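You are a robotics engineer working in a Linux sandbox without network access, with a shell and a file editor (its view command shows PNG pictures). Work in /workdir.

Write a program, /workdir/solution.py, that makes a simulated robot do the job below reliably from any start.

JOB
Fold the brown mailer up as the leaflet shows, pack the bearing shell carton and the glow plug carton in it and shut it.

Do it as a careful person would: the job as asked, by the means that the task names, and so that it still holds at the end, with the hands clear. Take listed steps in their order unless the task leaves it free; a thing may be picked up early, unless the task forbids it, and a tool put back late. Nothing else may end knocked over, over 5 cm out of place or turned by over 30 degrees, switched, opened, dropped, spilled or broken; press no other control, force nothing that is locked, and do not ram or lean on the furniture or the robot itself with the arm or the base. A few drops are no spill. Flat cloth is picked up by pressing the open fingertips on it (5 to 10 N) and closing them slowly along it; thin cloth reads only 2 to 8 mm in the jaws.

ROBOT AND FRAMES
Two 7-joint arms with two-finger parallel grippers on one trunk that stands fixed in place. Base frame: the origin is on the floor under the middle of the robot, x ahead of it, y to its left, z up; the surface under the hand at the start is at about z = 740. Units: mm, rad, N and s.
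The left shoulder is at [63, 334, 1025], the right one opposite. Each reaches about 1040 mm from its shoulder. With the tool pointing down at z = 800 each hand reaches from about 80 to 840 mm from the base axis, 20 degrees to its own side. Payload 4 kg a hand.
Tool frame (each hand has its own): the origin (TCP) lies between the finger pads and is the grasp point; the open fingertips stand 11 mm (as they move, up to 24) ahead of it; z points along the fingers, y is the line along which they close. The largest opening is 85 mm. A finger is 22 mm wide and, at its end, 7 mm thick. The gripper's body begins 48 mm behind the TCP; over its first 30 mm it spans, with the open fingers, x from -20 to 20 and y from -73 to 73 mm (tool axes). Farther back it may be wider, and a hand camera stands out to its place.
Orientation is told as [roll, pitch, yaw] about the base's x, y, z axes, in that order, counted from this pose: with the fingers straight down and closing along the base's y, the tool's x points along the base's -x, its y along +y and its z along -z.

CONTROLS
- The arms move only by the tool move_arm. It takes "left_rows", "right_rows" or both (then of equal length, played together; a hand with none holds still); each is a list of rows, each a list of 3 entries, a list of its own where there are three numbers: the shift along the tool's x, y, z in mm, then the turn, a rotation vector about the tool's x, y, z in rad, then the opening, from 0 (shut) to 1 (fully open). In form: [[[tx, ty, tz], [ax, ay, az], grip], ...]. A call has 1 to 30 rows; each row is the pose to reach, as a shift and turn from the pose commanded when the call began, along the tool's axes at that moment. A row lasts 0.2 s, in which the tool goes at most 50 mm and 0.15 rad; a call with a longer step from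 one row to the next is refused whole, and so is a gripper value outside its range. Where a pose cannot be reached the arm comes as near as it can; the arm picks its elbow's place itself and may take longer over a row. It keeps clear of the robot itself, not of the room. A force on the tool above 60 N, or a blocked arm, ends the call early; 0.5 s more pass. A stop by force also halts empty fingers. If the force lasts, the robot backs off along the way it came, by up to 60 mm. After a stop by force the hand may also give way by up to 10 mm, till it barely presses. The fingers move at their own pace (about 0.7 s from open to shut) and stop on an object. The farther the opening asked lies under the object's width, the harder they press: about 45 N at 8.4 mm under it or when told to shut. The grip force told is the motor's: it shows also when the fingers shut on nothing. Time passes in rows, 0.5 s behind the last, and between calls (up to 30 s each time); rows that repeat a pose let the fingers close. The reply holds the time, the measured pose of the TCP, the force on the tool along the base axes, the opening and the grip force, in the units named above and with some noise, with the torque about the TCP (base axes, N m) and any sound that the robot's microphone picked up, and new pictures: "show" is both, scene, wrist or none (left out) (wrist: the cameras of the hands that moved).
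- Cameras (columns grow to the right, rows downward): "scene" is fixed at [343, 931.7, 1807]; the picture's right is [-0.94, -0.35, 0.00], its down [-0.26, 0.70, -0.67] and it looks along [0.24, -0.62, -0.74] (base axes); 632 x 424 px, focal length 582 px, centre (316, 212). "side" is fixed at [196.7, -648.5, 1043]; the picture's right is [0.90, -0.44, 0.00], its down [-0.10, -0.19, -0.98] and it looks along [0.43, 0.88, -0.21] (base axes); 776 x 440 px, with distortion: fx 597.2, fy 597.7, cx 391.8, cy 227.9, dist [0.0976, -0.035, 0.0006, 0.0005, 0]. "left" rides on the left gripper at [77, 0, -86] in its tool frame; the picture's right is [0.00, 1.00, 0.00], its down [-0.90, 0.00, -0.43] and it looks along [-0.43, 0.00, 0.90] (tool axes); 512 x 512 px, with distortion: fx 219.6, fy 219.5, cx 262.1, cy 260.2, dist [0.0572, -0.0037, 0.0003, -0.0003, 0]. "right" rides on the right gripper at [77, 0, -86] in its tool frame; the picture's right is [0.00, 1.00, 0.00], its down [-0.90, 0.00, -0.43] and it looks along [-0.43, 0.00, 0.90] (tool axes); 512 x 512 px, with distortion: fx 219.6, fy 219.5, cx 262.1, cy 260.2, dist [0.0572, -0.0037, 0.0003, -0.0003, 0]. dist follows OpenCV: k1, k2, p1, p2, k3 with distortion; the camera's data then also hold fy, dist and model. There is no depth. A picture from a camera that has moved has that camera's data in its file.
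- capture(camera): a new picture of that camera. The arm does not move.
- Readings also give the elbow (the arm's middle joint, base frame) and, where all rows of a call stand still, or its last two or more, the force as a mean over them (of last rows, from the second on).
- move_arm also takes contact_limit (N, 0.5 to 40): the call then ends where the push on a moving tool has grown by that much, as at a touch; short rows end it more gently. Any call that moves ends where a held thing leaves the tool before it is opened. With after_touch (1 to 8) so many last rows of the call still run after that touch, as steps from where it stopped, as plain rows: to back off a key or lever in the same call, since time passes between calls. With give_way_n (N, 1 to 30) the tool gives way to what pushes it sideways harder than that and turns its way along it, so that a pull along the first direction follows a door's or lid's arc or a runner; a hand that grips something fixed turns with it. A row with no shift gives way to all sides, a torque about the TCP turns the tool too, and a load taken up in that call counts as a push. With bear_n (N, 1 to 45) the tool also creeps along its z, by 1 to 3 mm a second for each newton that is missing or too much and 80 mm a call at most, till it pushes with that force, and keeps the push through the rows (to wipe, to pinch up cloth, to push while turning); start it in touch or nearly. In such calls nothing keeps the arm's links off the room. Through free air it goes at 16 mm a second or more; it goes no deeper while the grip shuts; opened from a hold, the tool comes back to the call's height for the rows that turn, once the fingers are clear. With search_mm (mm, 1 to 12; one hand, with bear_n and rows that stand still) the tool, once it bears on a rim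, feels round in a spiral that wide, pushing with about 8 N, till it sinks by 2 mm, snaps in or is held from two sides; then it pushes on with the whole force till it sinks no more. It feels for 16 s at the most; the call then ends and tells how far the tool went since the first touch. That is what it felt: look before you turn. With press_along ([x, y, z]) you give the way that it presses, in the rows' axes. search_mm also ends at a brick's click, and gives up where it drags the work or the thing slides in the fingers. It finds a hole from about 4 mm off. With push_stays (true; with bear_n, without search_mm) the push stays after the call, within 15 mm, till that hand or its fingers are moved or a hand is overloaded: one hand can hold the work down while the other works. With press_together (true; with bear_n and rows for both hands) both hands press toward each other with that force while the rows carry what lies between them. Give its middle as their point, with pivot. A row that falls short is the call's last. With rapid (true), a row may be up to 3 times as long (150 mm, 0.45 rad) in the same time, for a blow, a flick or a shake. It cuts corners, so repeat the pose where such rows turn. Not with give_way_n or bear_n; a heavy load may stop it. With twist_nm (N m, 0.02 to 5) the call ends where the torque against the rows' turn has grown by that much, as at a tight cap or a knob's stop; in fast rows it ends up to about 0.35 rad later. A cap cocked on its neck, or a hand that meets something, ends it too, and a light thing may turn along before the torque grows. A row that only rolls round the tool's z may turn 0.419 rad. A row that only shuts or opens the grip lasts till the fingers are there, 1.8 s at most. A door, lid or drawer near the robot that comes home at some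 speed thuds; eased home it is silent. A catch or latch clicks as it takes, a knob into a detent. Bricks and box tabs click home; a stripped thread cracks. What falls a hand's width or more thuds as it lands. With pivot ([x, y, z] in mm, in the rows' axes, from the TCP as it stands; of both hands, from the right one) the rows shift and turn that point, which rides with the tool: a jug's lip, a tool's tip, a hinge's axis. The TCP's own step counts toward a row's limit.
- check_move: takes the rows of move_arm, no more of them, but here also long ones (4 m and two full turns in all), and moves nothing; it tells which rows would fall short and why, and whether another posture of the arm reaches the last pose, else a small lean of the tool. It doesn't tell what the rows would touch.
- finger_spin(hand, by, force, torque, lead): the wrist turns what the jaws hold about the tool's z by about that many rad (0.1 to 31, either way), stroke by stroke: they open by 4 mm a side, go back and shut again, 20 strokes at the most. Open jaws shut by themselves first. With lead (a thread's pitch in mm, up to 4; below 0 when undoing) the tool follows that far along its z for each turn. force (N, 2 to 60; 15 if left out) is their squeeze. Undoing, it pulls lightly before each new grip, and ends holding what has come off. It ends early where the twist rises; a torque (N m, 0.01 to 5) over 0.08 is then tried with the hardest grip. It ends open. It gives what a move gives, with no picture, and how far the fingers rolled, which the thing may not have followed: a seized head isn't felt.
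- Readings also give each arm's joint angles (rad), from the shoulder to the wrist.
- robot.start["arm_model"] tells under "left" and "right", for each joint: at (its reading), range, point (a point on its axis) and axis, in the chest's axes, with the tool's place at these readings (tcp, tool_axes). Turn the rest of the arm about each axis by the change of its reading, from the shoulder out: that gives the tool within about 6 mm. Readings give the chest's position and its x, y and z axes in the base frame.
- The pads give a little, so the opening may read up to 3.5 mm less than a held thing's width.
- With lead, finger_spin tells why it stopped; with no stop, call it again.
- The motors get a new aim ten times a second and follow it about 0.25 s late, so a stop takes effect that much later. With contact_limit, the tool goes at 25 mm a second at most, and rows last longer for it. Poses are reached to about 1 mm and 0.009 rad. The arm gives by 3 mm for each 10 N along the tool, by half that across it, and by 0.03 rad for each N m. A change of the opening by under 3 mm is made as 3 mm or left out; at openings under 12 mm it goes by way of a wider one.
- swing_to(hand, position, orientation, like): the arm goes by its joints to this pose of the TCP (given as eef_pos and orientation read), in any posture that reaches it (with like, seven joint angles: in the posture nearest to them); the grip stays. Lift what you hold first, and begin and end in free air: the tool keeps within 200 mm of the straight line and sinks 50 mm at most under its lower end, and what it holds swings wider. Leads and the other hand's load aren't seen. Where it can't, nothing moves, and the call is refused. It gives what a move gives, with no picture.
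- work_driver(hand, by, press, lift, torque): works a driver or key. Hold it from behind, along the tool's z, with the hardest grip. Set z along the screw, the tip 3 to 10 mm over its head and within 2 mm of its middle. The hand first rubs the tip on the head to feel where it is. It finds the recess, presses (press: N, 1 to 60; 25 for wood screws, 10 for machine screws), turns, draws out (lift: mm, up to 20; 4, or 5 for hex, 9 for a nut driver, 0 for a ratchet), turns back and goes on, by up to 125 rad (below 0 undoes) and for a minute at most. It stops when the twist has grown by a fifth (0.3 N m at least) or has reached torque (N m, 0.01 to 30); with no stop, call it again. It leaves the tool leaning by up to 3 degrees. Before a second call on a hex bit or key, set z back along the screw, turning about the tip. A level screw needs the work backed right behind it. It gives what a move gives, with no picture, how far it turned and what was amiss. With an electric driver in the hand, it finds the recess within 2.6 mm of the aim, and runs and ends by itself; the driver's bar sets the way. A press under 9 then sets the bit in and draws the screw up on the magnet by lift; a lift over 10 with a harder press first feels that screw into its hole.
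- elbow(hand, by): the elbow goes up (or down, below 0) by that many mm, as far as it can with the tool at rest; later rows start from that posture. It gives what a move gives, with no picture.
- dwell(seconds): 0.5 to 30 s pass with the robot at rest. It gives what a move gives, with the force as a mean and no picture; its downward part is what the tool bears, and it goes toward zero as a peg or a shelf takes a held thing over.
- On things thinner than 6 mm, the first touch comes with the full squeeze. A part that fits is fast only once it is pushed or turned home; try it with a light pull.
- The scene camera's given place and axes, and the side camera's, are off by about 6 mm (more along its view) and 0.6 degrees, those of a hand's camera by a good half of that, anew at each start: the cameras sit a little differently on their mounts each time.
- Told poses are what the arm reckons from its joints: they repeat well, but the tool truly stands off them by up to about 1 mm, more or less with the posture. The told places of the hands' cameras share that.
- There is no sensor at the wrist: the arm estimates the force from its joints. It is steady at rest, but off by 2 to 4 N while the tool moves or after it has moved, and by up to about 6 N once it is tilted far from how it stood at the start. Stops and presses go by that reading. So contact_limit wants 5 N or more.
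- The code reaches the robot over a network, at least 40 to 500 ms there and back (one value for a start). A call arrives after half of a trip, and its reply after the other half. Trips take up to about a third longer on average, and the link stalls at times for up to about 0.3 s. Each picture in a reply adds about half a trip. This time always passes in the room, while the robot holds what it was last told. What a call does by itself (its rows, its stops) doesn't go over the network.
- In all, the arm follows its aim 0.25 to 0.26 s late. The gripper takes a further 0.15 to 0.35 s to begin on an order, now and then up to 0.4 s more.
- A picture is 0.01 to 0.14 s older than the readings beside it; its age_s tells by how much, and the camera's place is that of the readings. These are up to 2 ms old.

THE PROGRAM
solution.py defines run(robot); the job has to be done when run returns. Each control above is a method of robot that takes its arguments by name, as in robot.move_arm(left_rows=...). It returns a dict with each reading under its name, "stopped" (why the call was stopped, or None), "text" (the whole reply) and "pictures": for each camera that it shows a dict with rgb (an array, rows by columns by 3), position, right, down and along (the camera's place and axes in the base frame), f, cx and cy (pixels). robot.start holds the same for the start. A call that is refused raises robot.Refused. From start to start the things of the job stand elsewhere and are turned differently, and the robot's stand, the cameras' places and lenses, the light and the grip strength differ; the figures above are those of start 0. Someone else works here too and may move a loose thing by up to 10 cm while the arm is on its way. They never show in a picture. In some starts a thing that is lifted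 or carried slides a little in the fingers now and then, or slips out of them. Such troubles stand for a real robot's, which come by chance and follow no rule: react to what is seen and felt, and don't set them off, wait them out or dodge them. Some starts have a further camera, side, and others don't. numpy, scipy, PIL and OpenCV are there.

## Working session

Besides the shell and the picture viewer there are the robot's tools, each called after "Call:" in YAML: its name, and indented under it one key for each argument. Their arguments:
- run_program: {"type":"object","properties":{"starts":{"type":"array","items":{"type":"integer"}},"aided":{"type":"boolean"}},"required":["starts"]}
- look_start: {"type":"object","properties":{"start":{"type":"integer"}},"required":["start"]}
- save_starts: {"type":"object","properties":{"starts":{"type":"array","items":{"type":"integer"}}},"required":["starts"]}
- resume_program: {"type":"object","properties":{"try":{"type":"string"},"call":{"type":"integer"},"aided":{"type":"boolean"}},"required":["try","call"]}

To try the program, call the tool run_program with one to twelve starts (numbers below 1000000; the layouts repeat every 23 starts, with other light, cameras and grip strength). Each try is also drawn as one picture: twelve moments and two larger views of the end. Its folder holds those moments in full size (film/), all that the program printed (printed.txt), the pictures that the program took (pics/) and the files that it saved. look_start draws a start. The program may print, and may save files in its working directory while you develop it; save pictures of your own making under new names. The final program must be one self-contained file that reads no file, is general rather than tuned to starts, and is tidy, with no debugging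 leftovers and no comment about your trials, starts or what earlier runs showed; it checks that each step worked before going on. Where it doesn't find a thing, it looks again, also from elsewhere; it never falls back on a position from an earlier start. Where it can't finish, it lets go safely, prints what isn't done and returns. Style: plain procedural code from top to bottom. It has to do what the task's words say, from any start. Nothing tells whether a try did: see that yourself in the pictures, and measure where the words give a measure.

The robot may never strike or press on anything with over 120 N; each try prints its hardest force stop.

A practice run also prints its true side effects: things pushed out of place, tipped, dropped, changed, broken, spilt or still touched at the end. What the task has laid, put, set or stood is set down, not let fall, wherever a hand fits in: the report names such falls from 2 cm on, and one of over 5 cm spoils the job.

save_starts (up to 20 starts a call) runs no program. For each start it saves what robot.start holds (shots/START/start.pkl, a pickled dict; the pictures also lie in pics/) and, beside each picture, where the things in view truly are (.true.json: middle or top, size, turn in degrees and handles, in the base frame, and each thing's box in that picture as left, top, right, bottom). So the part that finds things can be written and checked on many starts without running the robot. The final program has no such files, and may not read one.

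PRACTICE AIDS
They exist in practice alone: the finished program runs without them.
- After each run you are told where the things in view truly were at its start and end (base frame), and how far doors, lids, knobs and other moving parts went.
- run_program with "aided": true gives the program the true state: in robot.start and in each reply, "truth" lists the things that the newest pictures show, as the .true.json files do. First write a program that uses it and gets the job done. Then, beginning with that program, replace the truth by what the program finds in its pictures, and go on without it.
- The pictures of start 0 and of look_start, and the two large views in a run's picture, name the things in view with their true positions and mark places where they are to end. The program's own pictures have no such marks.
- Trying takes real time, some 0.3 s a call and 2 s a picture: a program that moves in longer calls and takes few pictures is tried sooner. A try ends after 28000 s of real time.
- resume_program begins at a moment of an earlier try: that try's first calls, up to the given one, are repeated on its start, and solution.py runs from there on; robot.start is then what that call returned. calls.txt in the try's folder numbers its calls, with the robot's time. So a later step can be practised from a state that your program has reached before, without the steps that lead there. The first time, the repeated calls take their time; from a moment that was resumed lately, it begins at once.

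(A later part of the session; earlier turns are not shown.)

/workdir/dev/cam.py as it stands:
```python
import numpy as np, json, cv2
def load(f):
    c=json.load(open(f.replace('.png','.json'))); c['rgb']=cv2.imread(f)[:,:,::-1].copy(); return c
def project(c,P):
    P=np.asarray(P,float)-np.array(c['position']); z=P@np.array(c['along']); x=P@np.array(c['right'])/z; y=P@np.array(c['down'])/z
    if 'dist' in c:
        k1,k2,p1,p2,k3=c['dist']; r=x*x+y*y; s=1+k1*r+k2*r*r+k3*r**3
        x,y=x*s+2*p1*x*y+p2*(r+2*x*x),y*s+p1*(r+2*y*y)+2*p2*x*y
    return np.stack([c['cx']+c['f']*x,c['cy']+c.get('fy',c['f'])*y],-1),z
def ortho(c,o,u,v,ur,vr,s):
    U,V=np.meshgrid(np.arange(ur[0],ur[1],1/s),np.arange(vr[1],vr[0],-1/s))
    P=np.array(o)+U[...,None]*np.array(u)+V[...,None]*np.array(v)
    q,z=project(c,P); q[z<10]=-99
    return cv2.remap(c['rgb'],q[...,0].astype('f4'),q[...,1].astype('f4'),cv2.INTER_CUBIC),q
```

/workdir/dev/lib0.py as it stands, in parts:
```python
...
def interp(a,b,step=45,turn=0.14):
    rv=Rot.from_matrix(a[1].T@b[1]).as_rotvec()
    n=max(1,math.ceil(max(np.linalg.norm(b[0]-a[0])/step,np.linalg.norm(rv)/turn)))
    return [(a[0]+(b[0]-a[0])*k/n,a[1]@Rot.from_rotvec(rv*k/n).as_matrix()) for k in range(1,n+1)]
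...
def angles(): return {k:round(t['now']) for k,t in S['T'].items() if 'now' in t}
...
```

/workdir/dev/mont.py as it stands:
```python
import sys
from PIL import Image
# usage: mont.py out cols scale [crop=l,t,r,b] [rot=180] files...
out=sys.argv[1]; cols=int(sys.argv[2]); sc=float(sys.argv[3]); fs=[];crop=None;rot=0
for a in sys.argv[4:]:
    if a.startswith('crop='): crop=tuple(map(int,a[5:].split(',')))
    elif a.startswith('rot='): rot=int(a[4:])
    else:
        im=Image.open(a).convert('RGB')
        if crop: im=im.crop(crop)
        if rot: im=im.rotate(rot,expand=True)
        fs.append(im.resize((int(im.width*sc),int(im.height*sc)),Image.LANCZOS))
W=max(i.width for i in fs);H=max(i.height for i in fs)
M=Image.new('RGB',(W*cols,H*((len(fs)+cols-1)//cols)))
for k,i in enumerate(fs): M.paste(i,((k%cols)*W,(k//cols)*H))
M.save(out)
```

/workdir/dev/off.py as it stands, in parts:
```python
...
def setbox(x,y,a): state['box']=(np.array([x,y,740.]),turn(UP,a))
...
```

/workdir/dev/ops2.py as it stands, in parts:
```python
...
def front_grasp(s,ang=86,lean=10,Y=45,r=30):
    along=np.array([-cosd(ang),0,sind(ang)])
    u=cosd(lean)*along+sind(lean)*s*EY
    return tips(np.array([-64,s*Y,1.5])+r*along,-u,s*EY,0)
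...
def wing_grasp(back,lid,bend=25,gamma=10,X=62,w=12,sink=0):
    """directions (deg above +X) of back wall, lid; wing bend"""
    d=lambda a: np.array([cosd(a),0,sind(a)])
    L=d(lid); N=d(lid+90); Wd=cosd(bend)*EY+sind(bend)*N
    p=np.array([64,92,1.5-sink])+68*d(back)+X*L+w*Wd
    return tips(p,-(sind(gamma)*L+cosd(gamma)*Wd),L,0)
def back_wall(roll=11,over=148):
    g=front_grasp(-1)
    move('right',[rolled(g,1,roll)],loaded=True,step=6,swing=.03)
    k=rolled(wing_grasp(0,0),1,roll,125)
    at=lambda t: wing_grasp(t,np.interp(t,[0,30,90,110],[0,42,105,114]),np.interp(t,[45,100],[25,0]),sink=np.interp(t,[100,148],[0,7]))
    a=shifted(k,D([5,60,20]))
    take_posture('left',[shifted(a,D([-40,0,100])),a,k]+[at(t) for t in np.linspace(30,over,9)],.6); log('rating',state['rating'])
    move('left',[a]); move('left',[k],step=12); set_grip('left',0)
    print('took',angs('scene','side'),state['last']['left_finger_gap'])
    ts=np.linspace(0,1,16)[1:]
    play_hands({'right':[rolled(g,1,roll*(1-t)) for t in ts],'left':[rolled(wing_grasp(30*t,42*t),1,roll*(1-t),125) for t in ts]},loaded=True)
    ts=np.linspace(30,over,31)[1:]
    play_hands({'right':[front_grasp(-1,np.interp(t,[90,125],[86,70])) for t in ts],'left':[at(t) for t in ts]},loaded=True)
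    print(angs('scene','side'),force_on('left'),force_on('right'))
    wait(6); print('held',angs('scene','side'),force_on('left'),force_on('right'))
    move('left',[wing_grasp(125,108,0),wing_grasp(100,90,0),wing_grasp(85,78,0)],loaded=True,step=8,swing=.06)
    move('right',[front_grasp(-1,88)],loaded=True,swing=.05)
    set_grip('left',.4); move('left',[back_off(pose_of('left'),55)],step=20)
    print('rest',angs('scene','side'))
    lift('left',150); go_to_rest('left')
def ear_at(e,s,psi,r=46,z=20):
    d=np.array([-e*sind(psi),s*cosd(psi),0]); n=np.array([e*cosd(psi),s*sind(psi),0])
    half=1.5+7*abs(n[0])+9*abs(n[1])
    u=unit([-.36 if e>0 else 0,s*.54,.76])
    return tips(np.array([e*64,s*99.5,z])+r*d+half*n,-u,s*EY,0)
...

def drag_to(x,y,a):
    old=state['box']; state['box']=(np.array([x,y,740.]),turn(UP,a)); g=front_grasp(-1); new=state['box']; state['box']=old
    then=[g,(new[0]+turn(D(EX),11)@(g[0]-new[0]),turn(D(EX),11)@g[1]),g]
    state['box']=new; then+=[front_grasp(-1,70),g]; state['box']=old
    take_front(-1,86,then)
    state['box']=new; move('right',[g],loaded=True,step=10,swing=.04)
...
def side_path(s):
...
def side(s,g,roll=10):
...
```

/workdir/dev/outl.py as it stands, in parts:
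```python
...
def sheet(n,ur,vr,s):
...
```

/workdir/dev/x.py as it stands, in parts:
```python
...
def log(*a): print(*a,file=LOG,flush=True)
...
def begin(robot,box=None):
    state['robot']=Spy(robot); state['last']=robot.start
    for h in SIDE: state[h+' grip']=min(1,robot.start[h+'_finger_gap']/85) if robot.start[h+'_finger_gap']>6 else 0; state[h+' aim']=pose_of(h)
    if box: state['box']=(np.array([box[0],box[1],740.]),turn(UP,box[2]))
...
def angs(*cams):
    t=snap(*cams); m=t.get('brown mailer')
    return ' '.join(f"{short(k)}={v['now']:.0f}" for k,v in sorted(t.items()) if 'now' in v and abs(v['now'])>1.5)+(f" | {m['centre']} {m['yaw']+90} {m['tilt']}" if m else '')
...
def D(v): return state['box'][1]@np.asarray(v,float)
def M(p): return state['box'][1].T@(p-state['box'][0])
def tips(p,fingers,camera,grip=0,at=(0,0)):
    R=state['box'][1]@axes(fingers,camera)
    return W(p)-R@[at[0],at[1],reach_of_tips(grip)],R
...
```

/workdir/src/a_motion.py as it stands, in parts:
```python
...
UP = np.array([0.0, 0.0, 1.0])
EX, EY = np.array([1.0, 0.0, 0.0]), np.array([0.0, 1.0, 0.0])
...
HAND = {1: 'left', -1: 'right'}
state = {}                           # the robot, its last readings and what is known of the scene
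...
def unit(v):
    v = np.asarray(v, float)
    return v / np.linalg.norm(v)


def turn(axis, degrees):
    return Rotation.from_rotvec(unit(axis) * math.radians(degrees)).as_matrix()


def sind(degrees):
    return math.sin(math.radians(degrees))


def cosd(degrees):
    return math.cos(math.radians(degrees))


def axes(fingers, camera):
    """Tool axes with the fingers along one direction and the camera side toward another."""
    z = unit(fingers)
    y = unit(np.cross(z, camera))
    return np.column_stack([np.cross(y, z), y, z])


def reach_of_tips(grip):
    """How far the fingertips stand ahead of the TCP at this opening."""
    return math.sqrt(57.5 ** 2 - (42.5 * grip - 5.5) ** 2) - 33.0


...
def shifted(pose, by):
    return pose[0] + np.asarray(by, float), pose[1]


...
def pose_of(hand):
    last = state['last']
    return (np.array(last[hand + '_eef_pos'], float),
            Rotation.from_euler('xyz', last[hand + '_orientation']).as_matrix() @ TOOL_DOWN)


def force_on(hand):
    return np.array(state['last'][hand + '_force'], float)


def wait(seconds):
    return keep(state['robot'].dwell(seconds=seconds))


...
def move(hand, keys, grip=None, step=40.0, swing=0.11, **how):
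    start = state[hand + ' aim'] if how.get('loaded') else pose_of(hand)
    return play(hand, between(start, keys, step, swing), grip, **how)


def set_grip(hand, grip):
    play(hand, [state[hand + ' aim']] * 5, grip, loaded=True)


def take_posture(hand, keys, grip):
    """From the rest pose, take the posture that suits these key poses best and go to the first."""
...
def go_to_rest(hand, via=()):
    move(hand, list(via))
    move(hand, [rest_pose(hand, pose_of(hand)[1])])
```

```bash
cd /workdir; python dev/mont.py pics/a.png 2 2.2 crop=150,80,400,340 runs/028_start14/pics/{078,088}_scene.png
```

```text
(no output)
```

View /workdir/pics/a.png

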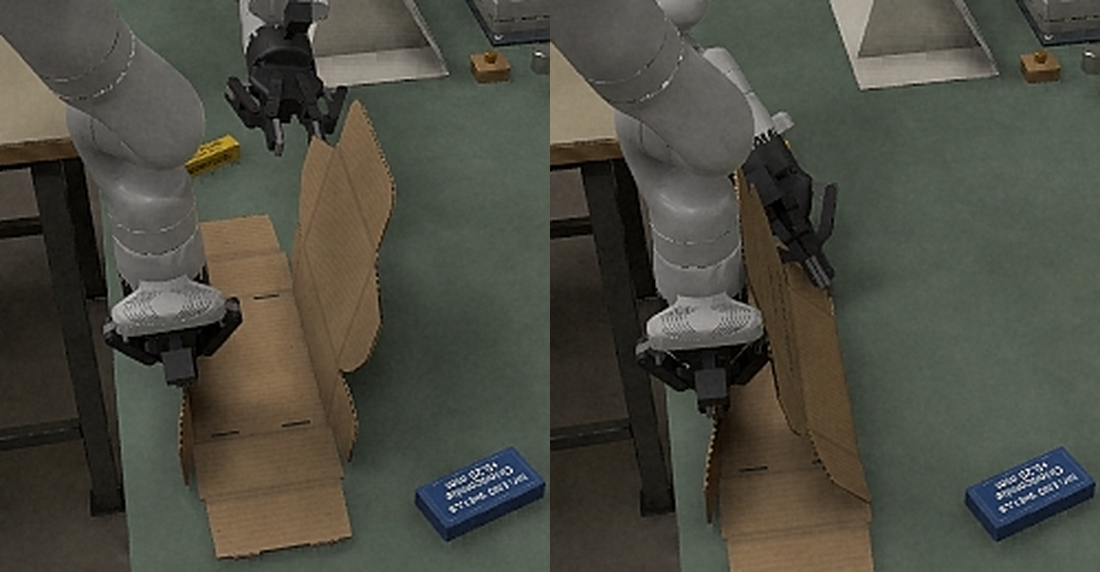

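```bash
cd /workdir; cat > dev/outl2.py <<'E'
import sys; sys.path.insert(0,'dev')
from cam import *
import math
a=math.radians(9.0); u=np.array([math.cos(a),math.sin(a),0]); v=np.array([-math.sin(a),math.cos(a),0]); o=np.array([458,59,743.])
exec(open('dev/outl.py').read().split("def sheet")[1].join(["def sheet",""]).split("im=sheet")[0])
A=sheet(20,(30,150),(80,200),4); B=sheet(23,(-75,75),(140,260),4); C=sheet(27,(-145,-25),(75,180),4); Dd=sheet(30,(-145,5),(-30,75),4)
cv2.imwrite('pics/a.png',np.vstack([np.hstack([A,B]),np.hstack([C,Dd])])[:,:,::-1])
E
python dev/outl2.py
```

```text
(no output)
```

View /workdir/pics/a.png

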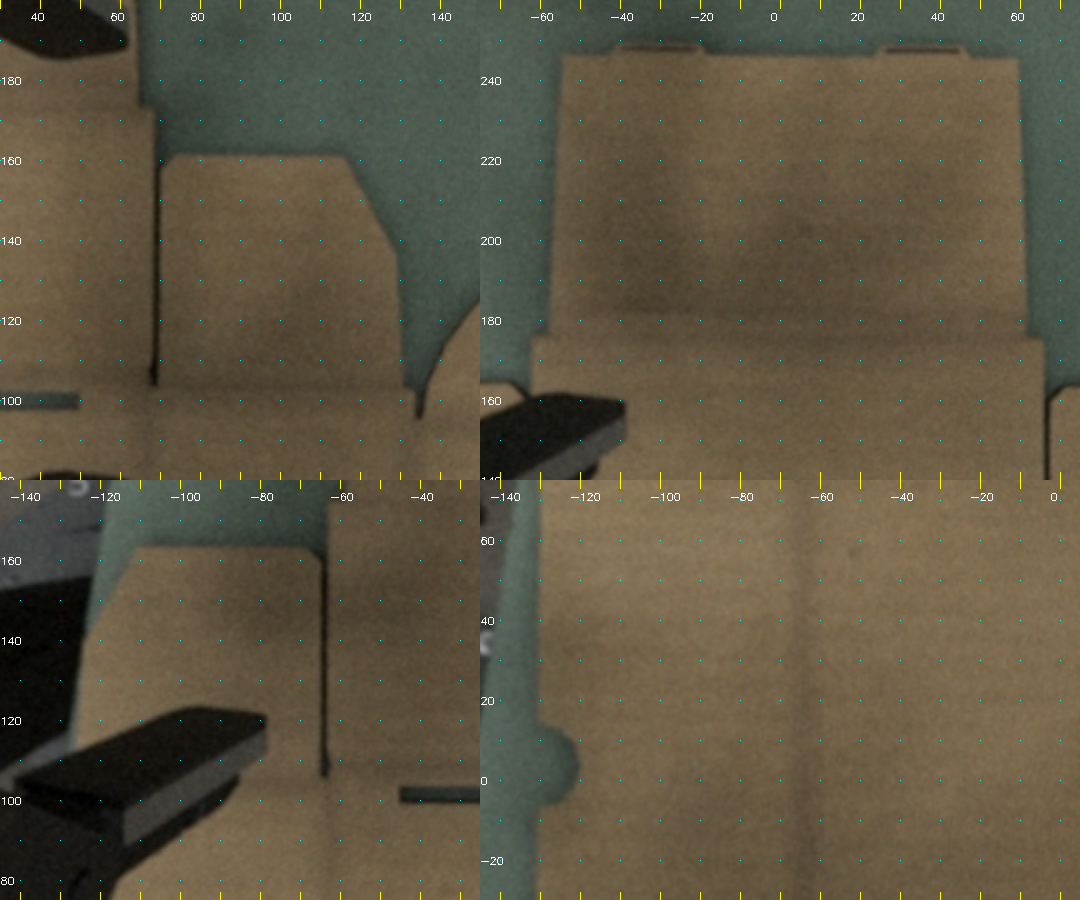

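```bash
cd /workdir; cat > src/b_mailer.py <<'E'


# ---------------------------------------------------------------- the mailer
# Its own frame: X toward the lid, Y to the left, z up from the table. Outlines are those of the flat blank.

def both_halves(half):
    return [(x, -y) for x, y in half[::-1]] + half


def panel_table():
    """name: (parent, a point on its crease, the crease's axis, outline); parents come first."""
    panels = {'base': (None, (0, 0), EX, both_halves([(64, 103), (-64, 103)])),
              'front': ('base', (-64, 0), EY, both_halves([(-64, 99.5), (-132, 99.5), (-132, 10), (-125, 7), (-122, 1)])),
              'back': ('base', (64, 0), -EY, both_halves([(132, 99.5), (64, 99.5)])),
              'lid': ('back', (132, 0), -EY, both_halves([(255, 91.5), (132, 91.5)])),
              'flap': ('lid', (255, 0), -EY, both_halves([(314, 62), (312, 73), (304, 83), (291, 86.5), (255, 86.5)]))}
    for s in (1, -1):
        ear = [(67, 99.5), (128, 99.5), (126, 134), (113.5, 158), (71, 158), (67, 154)]
        for name, parent, y, outline in (
                ('front ear', 'front', 99.5, [(-x, y) for x, y in ear]),
                ('back ear', 'back', 99.5, ear),
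                ('outer', 'base', 103, [(-64, 103), (64, 103), (64, 171), (-64, 171)]),
                ('top', ('outer', s), 171, [(-59, 171), (59, 171), (59, 178), (-59, 178)]),
                ('inner', ('top', s), 178, [(-59, 178), (59, 178), (56, 243), (-56, 243)]),
                ('wing', 'lid', 91.5, [(136, 91.5), (248, 91.5), (229, 148), (188, 148), (168, 137), (152, 124),
                                       (142, 112), (137.5, 100)])):
            panels[name, s] = (parent, (0, s * y), s * EX, [(x, s * y) for x, y in outline])
    return panels


PANELS = panel_table()


def fold(angles):
    """For each panel the rotation and shift that take the flat blank to the folded one."""
    placed = {None: (np.eye(3), np.zeros(3))}
    for name, (parent, point, axis, _) in PANELS.items():
        R, t = placed[parent]
        bent, point = turn(axis, angles.get(name, 0.0)), np.array([*point, 1.5])
        placed[name] = (R @ bent, R @ (point - bent @ point) + t)
    return placed
E
cat >> dev/off.py <<'E'
exec(open('/workdir/src/b_mailer.py').read())
def boxpts(x,y,d,st=4):
    g=[np.linspace(a,b,max(2,int(abs(b-a)/st)+1)) for a,b in (x,y,d)]
    P=np.stack(np.meshgrid(*g),-1).reshape(-1,3); e=sum((P[:,i]==g[i][0])|(P[:,i]==g[i][-1]) for i in range(3)); return P[e>0]
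def gripper(grip):
    "points in tool frame by part"
    w=42.5*grip; tip=reach_of_tips(grip); out={}
    for s in (1,-1):
        P=np.vstack([boxpts((-11,11),(w,w+np.interp(d,[0,38,54],[7,13,25])),(tip-d-2,tip-d),3) for d in range(0,38,2)]); P[:,1]*=s; out['pad%+d'%s]=P
        K=[]
        for d in range(38,100,3):
            z=tip-d; o=np.interp(z,[-76,-65+25*grip,tip-54,tip-38],[61+12*grip,61+12*grip,min(73,w+25),w+13]); 
            K.append(boxpts((-20,20) if d>50 else (-13,13),(w if z>-48 else 0,o),(z-1,z)))
        P=np.vstack(K); P[:,1]*=s; out['knuckle%+d'%s]=P
    a=np.linspace(0,6.3,60); out['body']=np.vstack([np.c_[45*np.cos(a),45*np.sin(a),a*0+z] for z in range(-80,-300,-5)]+[np.c_[30*np.cos(a),30*np.sin(a),a*0-78]])
    out['box']=boxpts((-52,-20),(-25,25),(-150,-80)); out['cam']=boxpts((45,97),(-17,17),(-118,-72)); out['module']=boxpts((30,75),(-48,48),(-190,-150))
    return out
def clear(pose,angles,grip=None,skip=(),lim=12):
    grip=pose[2] if len(pose)>2 else grip or 0; pl=fold(angles); res=[]
    for part,P in gripper(grip).items():
        Q=(P@pose[1].T+pose[0]-state['box'][0])@state['box'][1]
        if Q[:,2].min()<(24 if 'pad' not in part else 2): res.append((Q[:,2].min(),part,'table'))
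        for name,(par,pt,ax,ol) in PANELS.items():
            R,t=pl[name]; L=(Q-t)@R; L=L[np.abs(L[:,2]-1.5)<lim+2]
            if not len(L): continue
            o=np.array(ol,float); a=o; b=np.roll(o,-1,0); e=b-a; v=L[:,None,:2]-a
            tt=np.clip((v*e).sum(2)/(e*e).sum(1),0,1); dd=np.linalg.norm(v-tt[...,None]*e,axis=2).min(1)
            cr=((a[:,1]>L[:,None,1])!=(b[:,1]>L[:,None,1]))&(L[:,None,0]<a[:,0]+(L[:,None,1]-a[:,1])*e[:,0]/(e[:,1]+1e-9))
            dd[cr.sum(1)%2==1]=0; d=np.hypot(dd,np.maximum(0,np.abs(L[:,2]-1.5)-1.5)).min()
            if d<lim: res.append((d,part,name if isinstance(name,str) else name[0]+'%+d'%name[1]))
    return ' '.join(f'{p}/{n}={d:.0f}' for d,p,n in sorted(res,key=lambda r:r[0]) if not any(k in n for k in skip))
E
python - <<'E'
s=open('/workdir/dev/ops2.py').read()
a=s.index('def ear_at('); b=s.index('def drag_to(')
s=s[:a]+'''def ear_at(e,s,psi,r=46,z=24):
    d=np.array([-e*sind(psi),s*cosd(psi),0]); n=np.array([e*cosd(psi),s*sind(psi),0])
    half=1.5+7*abs(n[0])+9*abs(n[1])
    u=unit([np.interp(psi,[60,140],[0,-.36]) if e>0 else 0,s*.62,.76])
    return tips(np.array([e*64,s*99.5,z])+r*d+half*n,-u,s*EY,0)
def ears(s,first=True):
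    hand=HAND[s]
    for e,over in ((1,152),(-1,143)):
        ks=[shifted(ear_at(e,s,0),D([e*38,0,0]))]+[ear_at(e,s,p) for p in np.linspace(0,over,12)]
        above=shifted(ks[0],D([0,s*100,130]))
        if e>0: take_posture(hand,[above]+ks+[ear_at(-1,s,0),ear_at(-1,s,146)],0); log('rating',state['rating'])
        move(hand,[above,ks[0]]); move(hand,ks[1:],step=12); wait(5)
        print('ear',e,angs('scene','side'),force_on(hand))
        move(hand,[ear_at(e,s,p) for p in (125,100,80)]+[shifted(ear_at(e,s,80),D([0,s*30,10])),shifted(ear_at(e,s,80),D([0,s*120,130]))],step=20)
        print('rest',angs('scene','side'))
    go_to_rest(hand)
'''+s[b:]
open('/workdir/dev/ops2.py','w').write(s)
E
cat > dev/o2.py <<'E'
FILES=['dev/ops.py','dev/ops2.py']; exec(open('dev/off.py').read())
setbox(440,55,0); A={'front':88,'back':82,'lid':-5,('wing',1):6}
print('start',clear(shifted(ear_at(1,1,0),D([38,0,0])),A))
for e in (1,-1):
  for p in (0,30,60,90,120,150):
    B=dict(A); B['back ear' if e>0 else 'front ear',1]=p
    if e<0: B['back ear',1]=85
    print(e,p,clear(ear_at(e,1,p),B))
A['back ear',1]=A['front ear',1]=88; A['back']=85
r,o=side_path(1)
for k,e in list(zip(o,np.linspace(35,180,40)))[::4]:
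    B=dict(A); B['outer',1]=90; B['top',1]=B['inner',1]=e/2; print(round(e),round(k[2]*85),clear(k,B))
E
python dev/o2.py
```

```text
start 
1 0 pad-1/back ear+1=0 pad+1/back ear+1=0 knuckle-1/back ear+1=10 knuckle+1/back ear+1=10
1 30 pad-1/back ear+1=0 pad+1/back ear+1=3 knuckle-1/back ear+1=11
1 60 pad-1/back ear+1=0 pad+1/back ear+1=2
1 90 pad-1/back ear+1=0 pad+1/back ear+1=0
1 120 pad+1/back ear+1=4 pad-1/back ear+1=7 knuckle-1/front ear+1=8
1 150 pad+1/back ear+1=7 knuckle-1/front=7 knuckle-1/front ear+1=8 pad-1/back ear+1=12
-1 0 pad+1/front ear+1=0 pad-1/front ear+1=5 knuckle+1/front ear+1=9 knuckle-1/front ear+1=11
-1 30 pad+1/front ear+1=0 pad-1/front ear+1=5
-1 60 pad+1/front ear+1=0 pad-1/front ear+1=3
-1 90 pad+1/front ear+1=0 pad-1/front ear+1=0
-1 120 pad-1/front ear+1=1 pad+1/front ear+1=4
-1 150 pad-1/front ear+1=1 knuckle-1/front=5 knuckle-1/front ear+1=6 pad+1/front ear+1=7
35 55 pad-1/inner+1=0
50 55 pad-1/inner+1=0
65 62 pad-1/inner+1=0 pad+1/outer+1=9 pad+1/top+1=11
80 62 pad-1/inner+1=0 pad+1/outer+1=6 pad+1/front ear+1=7 pad+1/back ear+1=12 pad+1/top+1=12
94 61 pad-1/inner+1=0 pad+1/outer+1=6 pad+1/front ear+1=8 pad+1/back ear+1=12
109 55 pad-1/inner+1=0 pad+1/outer+1=3 pad+1/front ear+1=5 pad+1/back ear+1=9 pad+1/top+1=11
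124 49 pad-1/inner+1=0 pad+1/outer+1=2 pad+1/front ear+1=4 pad+1/back ear+1=8 pad+1/top+1=10
139 40 pad-1/inner+1=0 pad+1/outer+1=2 pad+1/front ear+1=3 knuckle+1/outer+1=7 pad+1/top+1=7 knuckle+1/top+1=7 pad+1/back ear+1=8
154 30 pad-1/inner+1=0 pad+1/outer+1=1 knuckle+1/outer+1=2 pad+1/front ear+1=2 knuckle+1/top+1=3 pad+1/top+1=4 pad+1/back ear+1=7 knuckle+1/front ear+1=8 knuckle+1/inner+1=9 pad+1/inner+1=9
169 19 pad-1/inner+1=0 knuckle+1/outer+1=0 pad+1/outer+1=0 knuckle+1/top+1=2 pad+1/front ear+1=2 pad+1/top+1=4 knuckle+1/front ear+1=4 pad+1/back ear+1=7 knuckle-1/inner+1=7 knuckle+1/inner+1=8 pad+1/inner+1=8 knuckle-1/top+1=10 pad-1/top+1=11 knuckle+1/back ear+1=11
```

```bash
cd /workdir; python - <<'E'
s=open('/workdir/dev/ops2.py').read()
s=s.replace('''    half=1.5+7*abs(n[0])+9*abs(n[1])
    u=unit([np.interp(psi,[60,140],[0,-.36]) if e>0 else 0,s*.62,.76])
''','''    u=unit([np.interp(psi,[60,140],[0,-.36]) if e>0 else .1,s*.62,.76])
    half=1.5+np.abs(n@axes(-u,s*EY))@[11,7,0]
''').replace('((1,152),(-1,143))','((1,152),(-1,146))')
open('/workdir/dev/ops2.py','w').write(s)
E
cat > dev/e15.py <<'E'
def run(robot):
    begin(robot,(440,55,0)); state['right aim']=front_grasp(-1,88)
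    ears(1)
    side(1,front_grasp(-1,88))
E
./mk dev/ops.py dev/ops2.py dev/e15.py
```

```text
ok
```

Call:
resume_program:
  try: "028_start14"
  call: 62
  aided: true

```text
start 14: the program ran to its end; ended at 232 s after 44 calls; force stops 0; side effects: spares front is still touched; picture: runs/029_start14/film.png
truly, at the start (base frame, mm): brown mailer middle [458.0, 59.0, 741.0], turned -81.0 degrees; bearing shell carton middle [620.0, -166.0, 750.0], turned -162.0 degrees; brown mailer inside top [462.0, 60.0, 743.0], turned -81.0 degrees; glow plug carton middle [434.0, 416.0, 751.0], turned 26.0 degrees; brown mailer right inner wall middle [490.0, -150.0, 741.0], turned to 0.0 degrees (shut 90.0, open 0.0); brown mailer right wall top middle [484.0, -114.0, 741.0], turned to 0.0 degrees (shut 90.0, open 0.0); brown mailer right outer wall middle [479.0, -77.0, 741.0], turned to 0.0 degrees (shut 90.0, open 0.0); brown mailer right back ear middle [573.0, -54.0, 741.0], turned to 0.0 degrees (shut 90.0, open 0.0); brown mailer right front ear middle [382.0, -83.0, 741.0], turned to -0.0 degrees (shut 90.0, open 0.0); brown mailer left inner wall middle [427.0, 268.0, 741.0], turned to 0.0 degrees (shut 90.0, open 0.0); brown mailer left wall top middle [432.0, 232.0, 741.0], turned to 0.0 degrees (shut 90.0, open 0.0); brown mailer left outer wall middle [438.0, 195.0, 741.0], turned to 0.0 degrees (shut 90.0, open 0.0); brown mailer left back ear middle [535.0, 201.0, 741.0], turned to 0.0 degrees (shut 90.0, open 0.0); brown mailer right lid wing middle [669.0, -28.0, 741.0], turned to 0.0 degrees (shut 90.0, open 0.0); brown mailer left front ear middle [344.0, 172.0, 741.0], turned to -0.0 degrees (shut 90.0, open 0.0);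 brown mailer back wall middle [556.0, 74.0, 741.0], turned to -0.0 degrees (shut 90.0, open 0.0)
truly, at the end (base frame, mm): brown mailer middle [441.0, 55.0, 742.0], turned -90.0 degrees; bearing shell carton middle [620.0, -166.0, 750.0], turned -162.0 degrees; brown mailer inside top [445.0, 55.0, 743.0], turned -90.0 degrees; glow plug carton middle [434.0, 416.0, 751.0], turned 26.0 degrees; brown mailer front wall middle [376.0, 55.0, 775.0], turned to 87.8 degrees (shut 90.0, open 0.0); brown mailer right front ear middle [370.0, -73.0, 774.0], turned to -11.3 degrees (shut 90.0, open 0.0); brown mailer right outer wall middle [441.0, -83.0, 742.0], turned to 0.4 degrees (shut 90.0, open 0.0); brown mailer back wall middle [511.0, 55.0, 775.0], turned to 80.4 degrees (shut 90.0, open 0.0); brown mailer right wall top middle [440.0, -120.0, 743.0], turned to 1.2 degrees (shut 90.0, open 0.0); brown mailer left front ear middle [405.0, 157.0, 775.0], turned to 85.2 degrees (shut 90.0, open 0.0); brown mailer right back ear middle [513.0, -74.0, 774.0], turned to -5.7 degrees (shut 90.0, open 0.0); brown mailer left inner wall middle [442.0, 174.0, 818.0], turned to 67.5 degrees (shut 90.0, open 0.0); brown mailer lid middle [535.0, 55.0, 868.0], turned to -7.7 degrees (shut 90.0, open 0.0); brown mailer right inner wall middle [440.0, -157.0, 744.0], turned to 1.2 degrees (shut 90.0, open 0.0); brown mailer left back ear middle [483.0, 158.0, 779.0], turned to 83.7 degrees (shut 90.0, open 0.0); brown mailer left outer wall middle [442.0, 180.0, 768.0], turned to 50.3 degrees (shut 90.0, open 0.0)
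truly, parts that move: brown mailer right inner wall turns from 90 (shut) to 0 (open) degrees: 0 at the start, 0 to 2.1 on the way, 1.2 at the end; brown mailer right wall top turns from 90 (shut) to 0 (open) degrees: 0 at the start, 0 to 2.5 on the way, 1.2 at the end; brown mailer right outer wall turns from 90 (shut) to 0 (open) degrees: 0 at the start, -0.6 to 5.3 on the way, 0.4 at the end; brown mailer right back ear turns from 90 (shut) to 0 (open) degrees: 0 at the start, -7.1 to 4.3 on the way, -5.7 at the end; brown mailer right front ear turns from 90 (shut) to 0 (open) degrees: -0 at the start, -11.3 to -0 on the way, -11.3 at the end; brown mailer left inner wall turns from 90 (shut) to 0 (open) degrees: 0 at the start, 0 to 118.7 on the way, 67.5 at the end; brown mailer left wall top turns from 90 (shut) to 0 (open) degrees: 0 at the start, 0 to 61.8 on the way, 30.8 at the end; brown mailer left outer wall turns from 90 (shut) to 0 (open) degrees: 0 at the start, 0 to 90.4 on the way, 50.3 at the end
ear 1 bw=78 fw=88 lbe=144 lfe=-11 llw=6 l=-7 rfe=-11 | [441.0, 55.0, 742.0] 0.0 0 [0.7 1.9 1.6]
rest bw=77 fw=88 lfe=-11 llw=6 l=-7 rbe=-7 rfe=-11 | [441.0, 55.0, 742.0] 0.0 0
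ear -1 bw=77 fw=88 lbe=84 lfe=144 llw=6 rbe=-7 rfe=-11 | [441.0, 55.0, 742.0] 0.0 0 [2.8 0.3 0.3]
rest bw=76 fw=88 lbe=84 lfe=84 llw=6 l=-7 rbe=-7 rfe=-11 | [441.0, 55.0, 742.0] 0.0 0
hook bw=76 fw=86 lbe=84 lfe=84 rbe=-6 rfe=-11 riw=2 row=5 rwt=2 | [442.0, 53.0, 768.0] 0.0 10
down bw=76 fw=88 lbe=84 lfe=84 liw=7 llw=6 low=22 lwt=8 rbe=-6 rfe=-11 | [441.0, 55.0, 742.0] 0.0 0
bw=76 fw=88 lbe=84 lfe=86 liw=7 llw=6 low=59 lwt=8 rbe=-6 rfe=-11 | [441.0, 54.0, 742.0] 0.0 0 [-0.7  1.6  0.5] [-0.5 -1.1 -0.1] 32.3
bw=76 fw=88 lbe=91 lfe=90 liw=12 llw=6 low=90 lwt=13 rbe=-6 rfe=-11 | [441.0, 54.0, 742.0] 0.0 0 [ 0.3  2.9 -0.8] [-1.3 -2.9 -2. ] 54.4
bw=76 fw=88 lbe=94 lfe=90 liw=13 llw=6 low=90 lwt=44 l=-7 rfe=-11 | [441.0, 54.0, 742.0] -1.0 0 [0.1 2.6 1.6] [-1.5 -3.7 -2.4] 61.4
bw=77 fw=88 lbe=98 lfe=90 liw=24 llw=6 low=90 lwt=62 l=-7 rfe=-11 | [441.0, 54.0, 742.0] 0.0 0 [-0.3  1.1  3.8] [-1.6 -2.3 -1.3] 62.1
bw=77 fw=88 lbe=94 lfe=90 liw=71 llw=6 low=90 lwt=47 l=-8 rfe=-11 | [441.0, 55.0, 742.0] 0.0 0 [ 0.8 -0.5  3.5] [-0.3 -0.6 -2. ] 50.9
bw=77 fw=88 lbe=89 lfe=90 liw=106 llw=6 low=89 lwt=35 l=-8 rfe=-11 | [441.0, 55.0, 742.0] 0.0 0 [-2.9 -1.3 13.3] [ 0.1  2.  -2.1] 35.8
bw=78 fw=88 lbe=90 lfe=90 liw=117 llw=6 low=90 lwt=40 l=-8 rfe=-11 | [441.0, 56.0, 742.0] 0.0 0 [ -3.2 -11.9  24.3] [ 0.   4.  -1.2] 25.9
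pinched bw=80 fw=88 lbe=90 lfe=90 liw=119 llw=6 low=90 lwt=54 rbe=-6 rfe=-11 | [441.0, 56.0, 742.0] 0.0 0 14.4
rest bw=81 fw=88 lbe=84 lfe=85 liw=68 llw=6 low=51 lwt=31 l=-8 rfe=-11 | [441.0, 55.0, 742.0] 0.0 0
```

```bash
cd /workdir
python - <<'E'
s=open('/workdir/dev/ops2.py').read()
s=s.replace("def back_wall(roll=11,over=148)","def back_wall(roll=11,over=154)").replace("[100,148],[0,7]","[100,145],[0,7]")
s=s.replace("    move('left',[wing_grasp(125,108,0),wing_grasp(100,90,0),wing_grasp(85,78,0)],loaded=True,step=8,swing=.06)\n",
"""    move('left',[wing_grasp(125,112,0),wing_grasp(100,113,0),wing_grasp(84,116,0)],loaded=True,step=8,swing=.06); wait(3)
    print('lid',angs('scene','side'),force_on('left'),force_on('right'))
    move('left',[wing_grasp(88,90,0)],loaded=True,step=8,swing=.06)
""")
open('/workdir/dev/ops2.py','w').write(s)
E
cat > dev/e15.py <<'E'
def run(robot):
    begin(robot,(440,55,0)); state['right aim']=front_grasp(-1,86)
    back_wall()
    ears(1)
    side(1,front_grasp(-1,88))
E
./mk dev/ops.py dev/ops2.py dev/e15.py; sed -n 40,48p runs/028_start14/calls.txt
```

```text
ok
40 84.9 s move_arm
41 87.1 s move_arm
42 88.5 s move_arm
43 88.5 s capture
44 90.7 s move_arm
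45 94.2 s swing_to
46 97.8 s move_arm
47 99.0 s move_arm
48 100.7 s move_arm
```

Call:
resume_program:
  try: "028_start14"
  call: 42
  aided: true

```text
start 14: the program ran to its end; ended at 234 s after 66 calls; force stops 0; side effects: spares front is still touched; picture: runs/030_start14/film.png
truly, at the start (base frame, mm): brown mailer middle [458.0, 59.0, 741.0], turned -81.0 degrees; bearing shell carton middle [620.0, -166.0, 750.0], turned -162.0 degrees; brown mailer inside top [462.0, 60.0, 743.0], turned -81.0 degrees; glow plug carton middle [434.0, 416.0, 751.0], turned 26.0 degrees; brown mailer right inner wall middle [490.0, -150.0, 741.0], turned to 0.0 degrees (shut 90.0, open 0.0); brown mailer right wall top middle [484.0, -114.0, 741.0], turned to 0.0 degrees (shut 90.0, open 0.0); brown mailer right outer wall middle [479.0, -77.0, 741.0], turned to 0.0 degrees (shut 90.0, open 0.0); brown mailer right back ear middle [573.0, -54.0, 741.0], turned to 0.0 degrees (shut 90.0, open 0.0); brown mailer right front ear middle [382.0, -83.0, 741.0], turned to -0.0 degrees (shut 90.0, open 0.0); brown mailer left inner wall middle [427.0, 268.0, 741.0], turned to 0.0 degrees (shut 90.0, open 0.0); brown mailer left wall top middle [432.0, 232.0, 741.0], turned to 0.0 degrees (shut 90.0, open 0.0); brown mailer left outer wall middle [438.0, 195.0, 741.0], turned to 0.0 degrees (shut 90.0, open 0.0); brown mailer left back ear middle [535.0, 201.0, 741.0], turned to 0.0 degrees (shut 90.0, open 0.0); brown mailer right lid wing middle [669.0, -28.0, 741.0], turned to 0.0 degrees (shut 90.0, open 0.0); brown mailer left front ear middle [344.0, 172.0, 741.0], turned to -0.0 degrees (shut 90.0, open 0.0); brown mailer back wall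 middle [556.0, 74.0, 741.0], turned to -0.0 degrees (shut 90.0, open 0.0)
truly, at the end (base frame, mm): brown mailer middle [441.0, 55.0, 742.0], turned -90.0 degrees; bearing shell carton middle [620.0, -166.0, 750.0], turned -162.0 degrees; brown mailer inside top [445.0, 55.0, 743.0], turned -90.0 degrees; glow plug carton middle [434.0, 416.0, 751.0], turned 26.0 degrees; brown mailer front wall middle [376.0, 55.0, 775.0], turned to 87.8 degrees (shut 90.0, open 0.0); brown mailer right front ear middle [370.0, -73.0, 774.0], turned to -11.2 degrees (shut 90.0, open 0.0); brown mailer right outer wall middle [441.0, -83.0, 742.0], turned to 0.5 degrees (shut 90.0, open 0.0); brown mailer back wall middle [510.0, 55.0, 775.0], turned to 82.0 degrees (shut 90.0, open 0.0); brown mailer right wall top middle [441.0, -120.0, 742.0], turned to 1.2 degrees (shut 90.0, open 0.0); brown mailer left front ear middle [405.0, 157.0, 775.0], turned to 85.3 degrees (shut 90.0, open 0.0); brown mailer right back ear middle [515.0, -73.0, 773.0], turned to -10.7 degrees (shut 90.0, open 0.0); brown mailer lid middle [521.0, 55.0, 871.0], turned to 2.4 degrees (shut 90.0, open 0.0); brown mailer right lid wing middle [520.0, -63.0, 872.0], turned to 1.3 degrees (shut 90.0, open 0.0); brown mailer left inner wall middle [441.0, 172.0, 816.0], turned to 67.9 degrees (shut 90.0, open 0.0); brown mailer right inner wall middle [441.0, -157.0, 744.0], turned to 1.3 degrees (shut 90.0, open 0.0); brown mailer left back ear middle [481.0, 158.0, 778.0], turned to 83.6 degrees (shut 90.0, open 0.0)
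truly, parts that move: brown mailer right inner wall turns from 90 (shut) to 0 (open) degrees: 0 at the start, 0 to 2.1 on the way, 1.3 at the end; brown mailer right wall top turns from 90 (shut) to 0 (open) degrees: 0 at the start, 0 to 2.5 on the way, 1.2 at the end; brown mailer right outer wall turns from 90 (shut) to 0 (open) degrees: 0 at the start, -0.5 to 5.3 on the way, 0.5 at the end; brown mailer right back ear turns from 90 (shut) to 0 (open) degrees: 0 at the start, -12.5 to 4 on the way, -10.7 at the end; brown mailer right front ear turns from 90 (shut) to 0 (open) degrees: -0 at the start, -11.3 to -0 on the way, -11.2 at the end; brown mailer left inner wall turns from 90 (shut) to 0 (open) degrees: 0 at the start, 0 to 120 on the way, 67.9 at the end; brown mailer left wall top turns from 90 (shut) to 0 (open) degrees: 0 at the start, 0 to 68.5 on the way, 34.4 at the end; brown mailer left outer wall turns from 90 (shut) to 0 (open) degrees: 0 at the start, 0 to 90.4 on the way, 50.9 at the end
took fw=84 lfe=-11 llw=25 rbe=4 rfe=-11 riw=2 row=5 rwt=2 | [442.0, 52.0, 771.0] 0.0 11 2.9
bw=142 fw=70 lbe=-8 lfe=-11 l=-20 rfe=-11 | [439.0, 55.0, 742.0] 0.0 0 [ 3.4  4.8 26. ] [-2.9 -0.4 -2.8]
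held bw=149 fw=70 lbe=-30 lfe=-11 l=-31 rfe=-11 | [439.0, 55.0, 742.0] 0.0 0 [ 1.8  3.6 16.2] [-2.6 -1.6 -2. ]
lid bw=91 fw=70 lbe=-12 lfe=-11 l=23 rfe=-11 | [444.0, 55.0, 743.0] -1.0 0 [-4.2 -0.2 -0.4] [ 1.8  2.  -0.7]
rest bw=85 fw=88 lbe=-12 llw=6 l=2 rbe=-12 rfe=-11 | [442.0, 55.0, 742.0] 0.0 0
ear 1 bw=79 fw=88 lbe=144 lfe=-11 llw=8 l=2 rfe=-11 | [442.0, 55.0, 742.0] 0.0 0 [-0.3  2.3  1.2]
rest bw=78 fw=88 lfe=-11 llw=8 l=2 rbe=-12 rfe=-11 | [441.0, 55.0, 742.0] 0.0 0
ear -1 bw=78 fw=88 lbe=84 lfe=144 llw=8 rbe=-12 rfe=-11 | [441.0, 55.0, 742.0] 0.0 0 [ 1.6  0.9 -1.3]
rest bw=78 fw=88 lfe=83 llw=8 l=2 rbe=-12 rfe=-11 | [441.0, 55.0, 742.0] 0.0 0
hook bw=78 fw=86 lbe=84 lfe=83 l=2 rbe=-11 rfe=-11 row=5 rwt=2 | [441.0, 52.0, 768.0] 0.0 10
down bw=78 fw=88 lbe=84 lfe=83 liw=7 llw=8 low=22 lwt=8 rbe=-11 rfe=-11 | [442.0, 55.0, 742.0] 0.0 0
bw=78 fw=88 lbe=84 lfe=86 liw=7 llw=8 low=59 lwt=7 rbe=-11 rfe=-11 | [441.0, 55.0, 742.0] 0.0 0 [ 1.   2.1 -0.7] [-0.2 -0.8 -1.2] 32.3
bw=78 fw=88 lbe=91 lfe=90 liw=12 llw=8 low=90 lwt=14 l=2 rfe=-11 | [441.0, 54.0, 742.0] 0.0 0 [1.2 3.  0.4] [-0.7 -1.7 -1.4] 54.4
bw=78 fw=88 lbe=93 lfe=90 liw=12 llw=8 low=90 lwt=44 l=2 rfe=-11 | [441.0, 54.0, 742.0] 0.0 0 [0.6 2.2 0.5] [-0.6 -2.9 -1.3] 61.4
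bw=79 fw=88 lbe=98 lfe=90 liw=17 llw=8 low=90 lwt=68 l=2 rfe=-11 | [441.0, 55.0, 742.0] 0.0 0 [0.1 1.2 3. ] [-0.2 -1.4 -3.3] 62.1
bw=80 fw=88 lbe=94 lfe=90 liw=58 llw=8 low=90 lwt=61 l=2 rfe=-11 | [441.0, 54.0, 742.0] 0.0 0 [-0.2  0.5  3.2] [-1.2 -0.5 -1. ] 50.9
bw=80 fw=88 lbe=89 lfe=90 liw=91 llw=8 low=89 lwt=56 l=2 rfe=-11 | [441.0, 55.0, 742.0] 0.0 0 [-0.5 -0.1  6.9] [-0.4  0.1 -2.1] 32.6
bw=81 fw=88 lbe=90 lfe=90 liw=116 llw=8 low=90 lwt=57 l=2 rfe=-11 | [441.0, 55.0, 742.0] 0.0 0 [ 0.9 -3.8  8.4] [-0.3  1.7 -2.2] 14.1
pinched bw=82 fw=88 lbe=90 lfe=90 liw=120 llw=8 low=90 lwt=60 l=2 rfe=-11 | [441.0, 55.0, 742.0] 0.0 0 9.3
rest bw=82 fw=88 lbe=84 lfe=85 liw=68 llw=8 low=51 lwt=34 l=2 rfe=-11 | [441.0, 55.0, 742.0] 0.0 0
```

```bash
cd /workdir; tail -12 runs/030_start14/calls.txt; ./lg 030 52 66 | cut -c1-200
cat > dev/e16.py <<'E'
def run(robot):
    begin(robot,(440,55,0)); state['right aim']=front_grasp(-1,88); h='left'
    def say(t): print(t,angs('scene','side'),M(pose_of(h)[0]).round(1),force_on(h),state['last'][h+'_finger_gap'],state['last'][h+'_gripper_force'])
    say('start')
    set_grip(h,.18); wait(1); say('loose')
    set_grip(h,.1); wait(1); say('light')
    for k in range(4):
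        move(h,[shifted(state[h+' aim'],-3.5*UP)],loaded=True,step=1.5); say('down')
    set_grip(h,.4); say('open')
E
./mk dev/ops.py dev/ops2.py dev/e16.py
```

```text
97 220.8 s move_arm
98 220.8 s capture
99 223.1 s move_arm
100 223.1 s capture
101 225.9 s move_arm
102 226.0 s capture
103 228.0 s move_arm
104 228.1 s capture
105 230.7 s move_arm
106 231.8 s move_arm
107 231.9 s capture
108 233.8 s move_arm

#53 left: 8 l tip [-10.2, 82.1, 63.6] F [0.1, 1.2, 3.0] gap 62.1
#55 left: 8 l tip [-10.2, 83.0, 45.6] F [-0.2, 0.5, 3.2] gap 50.9
#57 left: 8 l tip [-9.0, 88.7, 34.3] F [-0.5, -0.1, 6.9] gap 32.6
#59 left: 8 l tip [-9.9, 98.2, 24.9] F [0.9, -3.8, 8.4] gap 14.1
#61 left: 5 l tip [-9.9, 100.3, 24.6] F [-0.6, -2.1, 8.7] gap 9.3
#63 left: 5 l tip [-9.9, 100.1, 25.9] F [0.8, -2.3, 1.4] gap 33.9
#64 left: 3 l tip [-10.5, 100.8, 143.2] F [0.5, 0.2, -0.9] gap 33.9
#66 left: 6 l tip [-40.7, 242.4, 328.4] F [1.2, 0.1, 0.8] gap 33.9
ok
```

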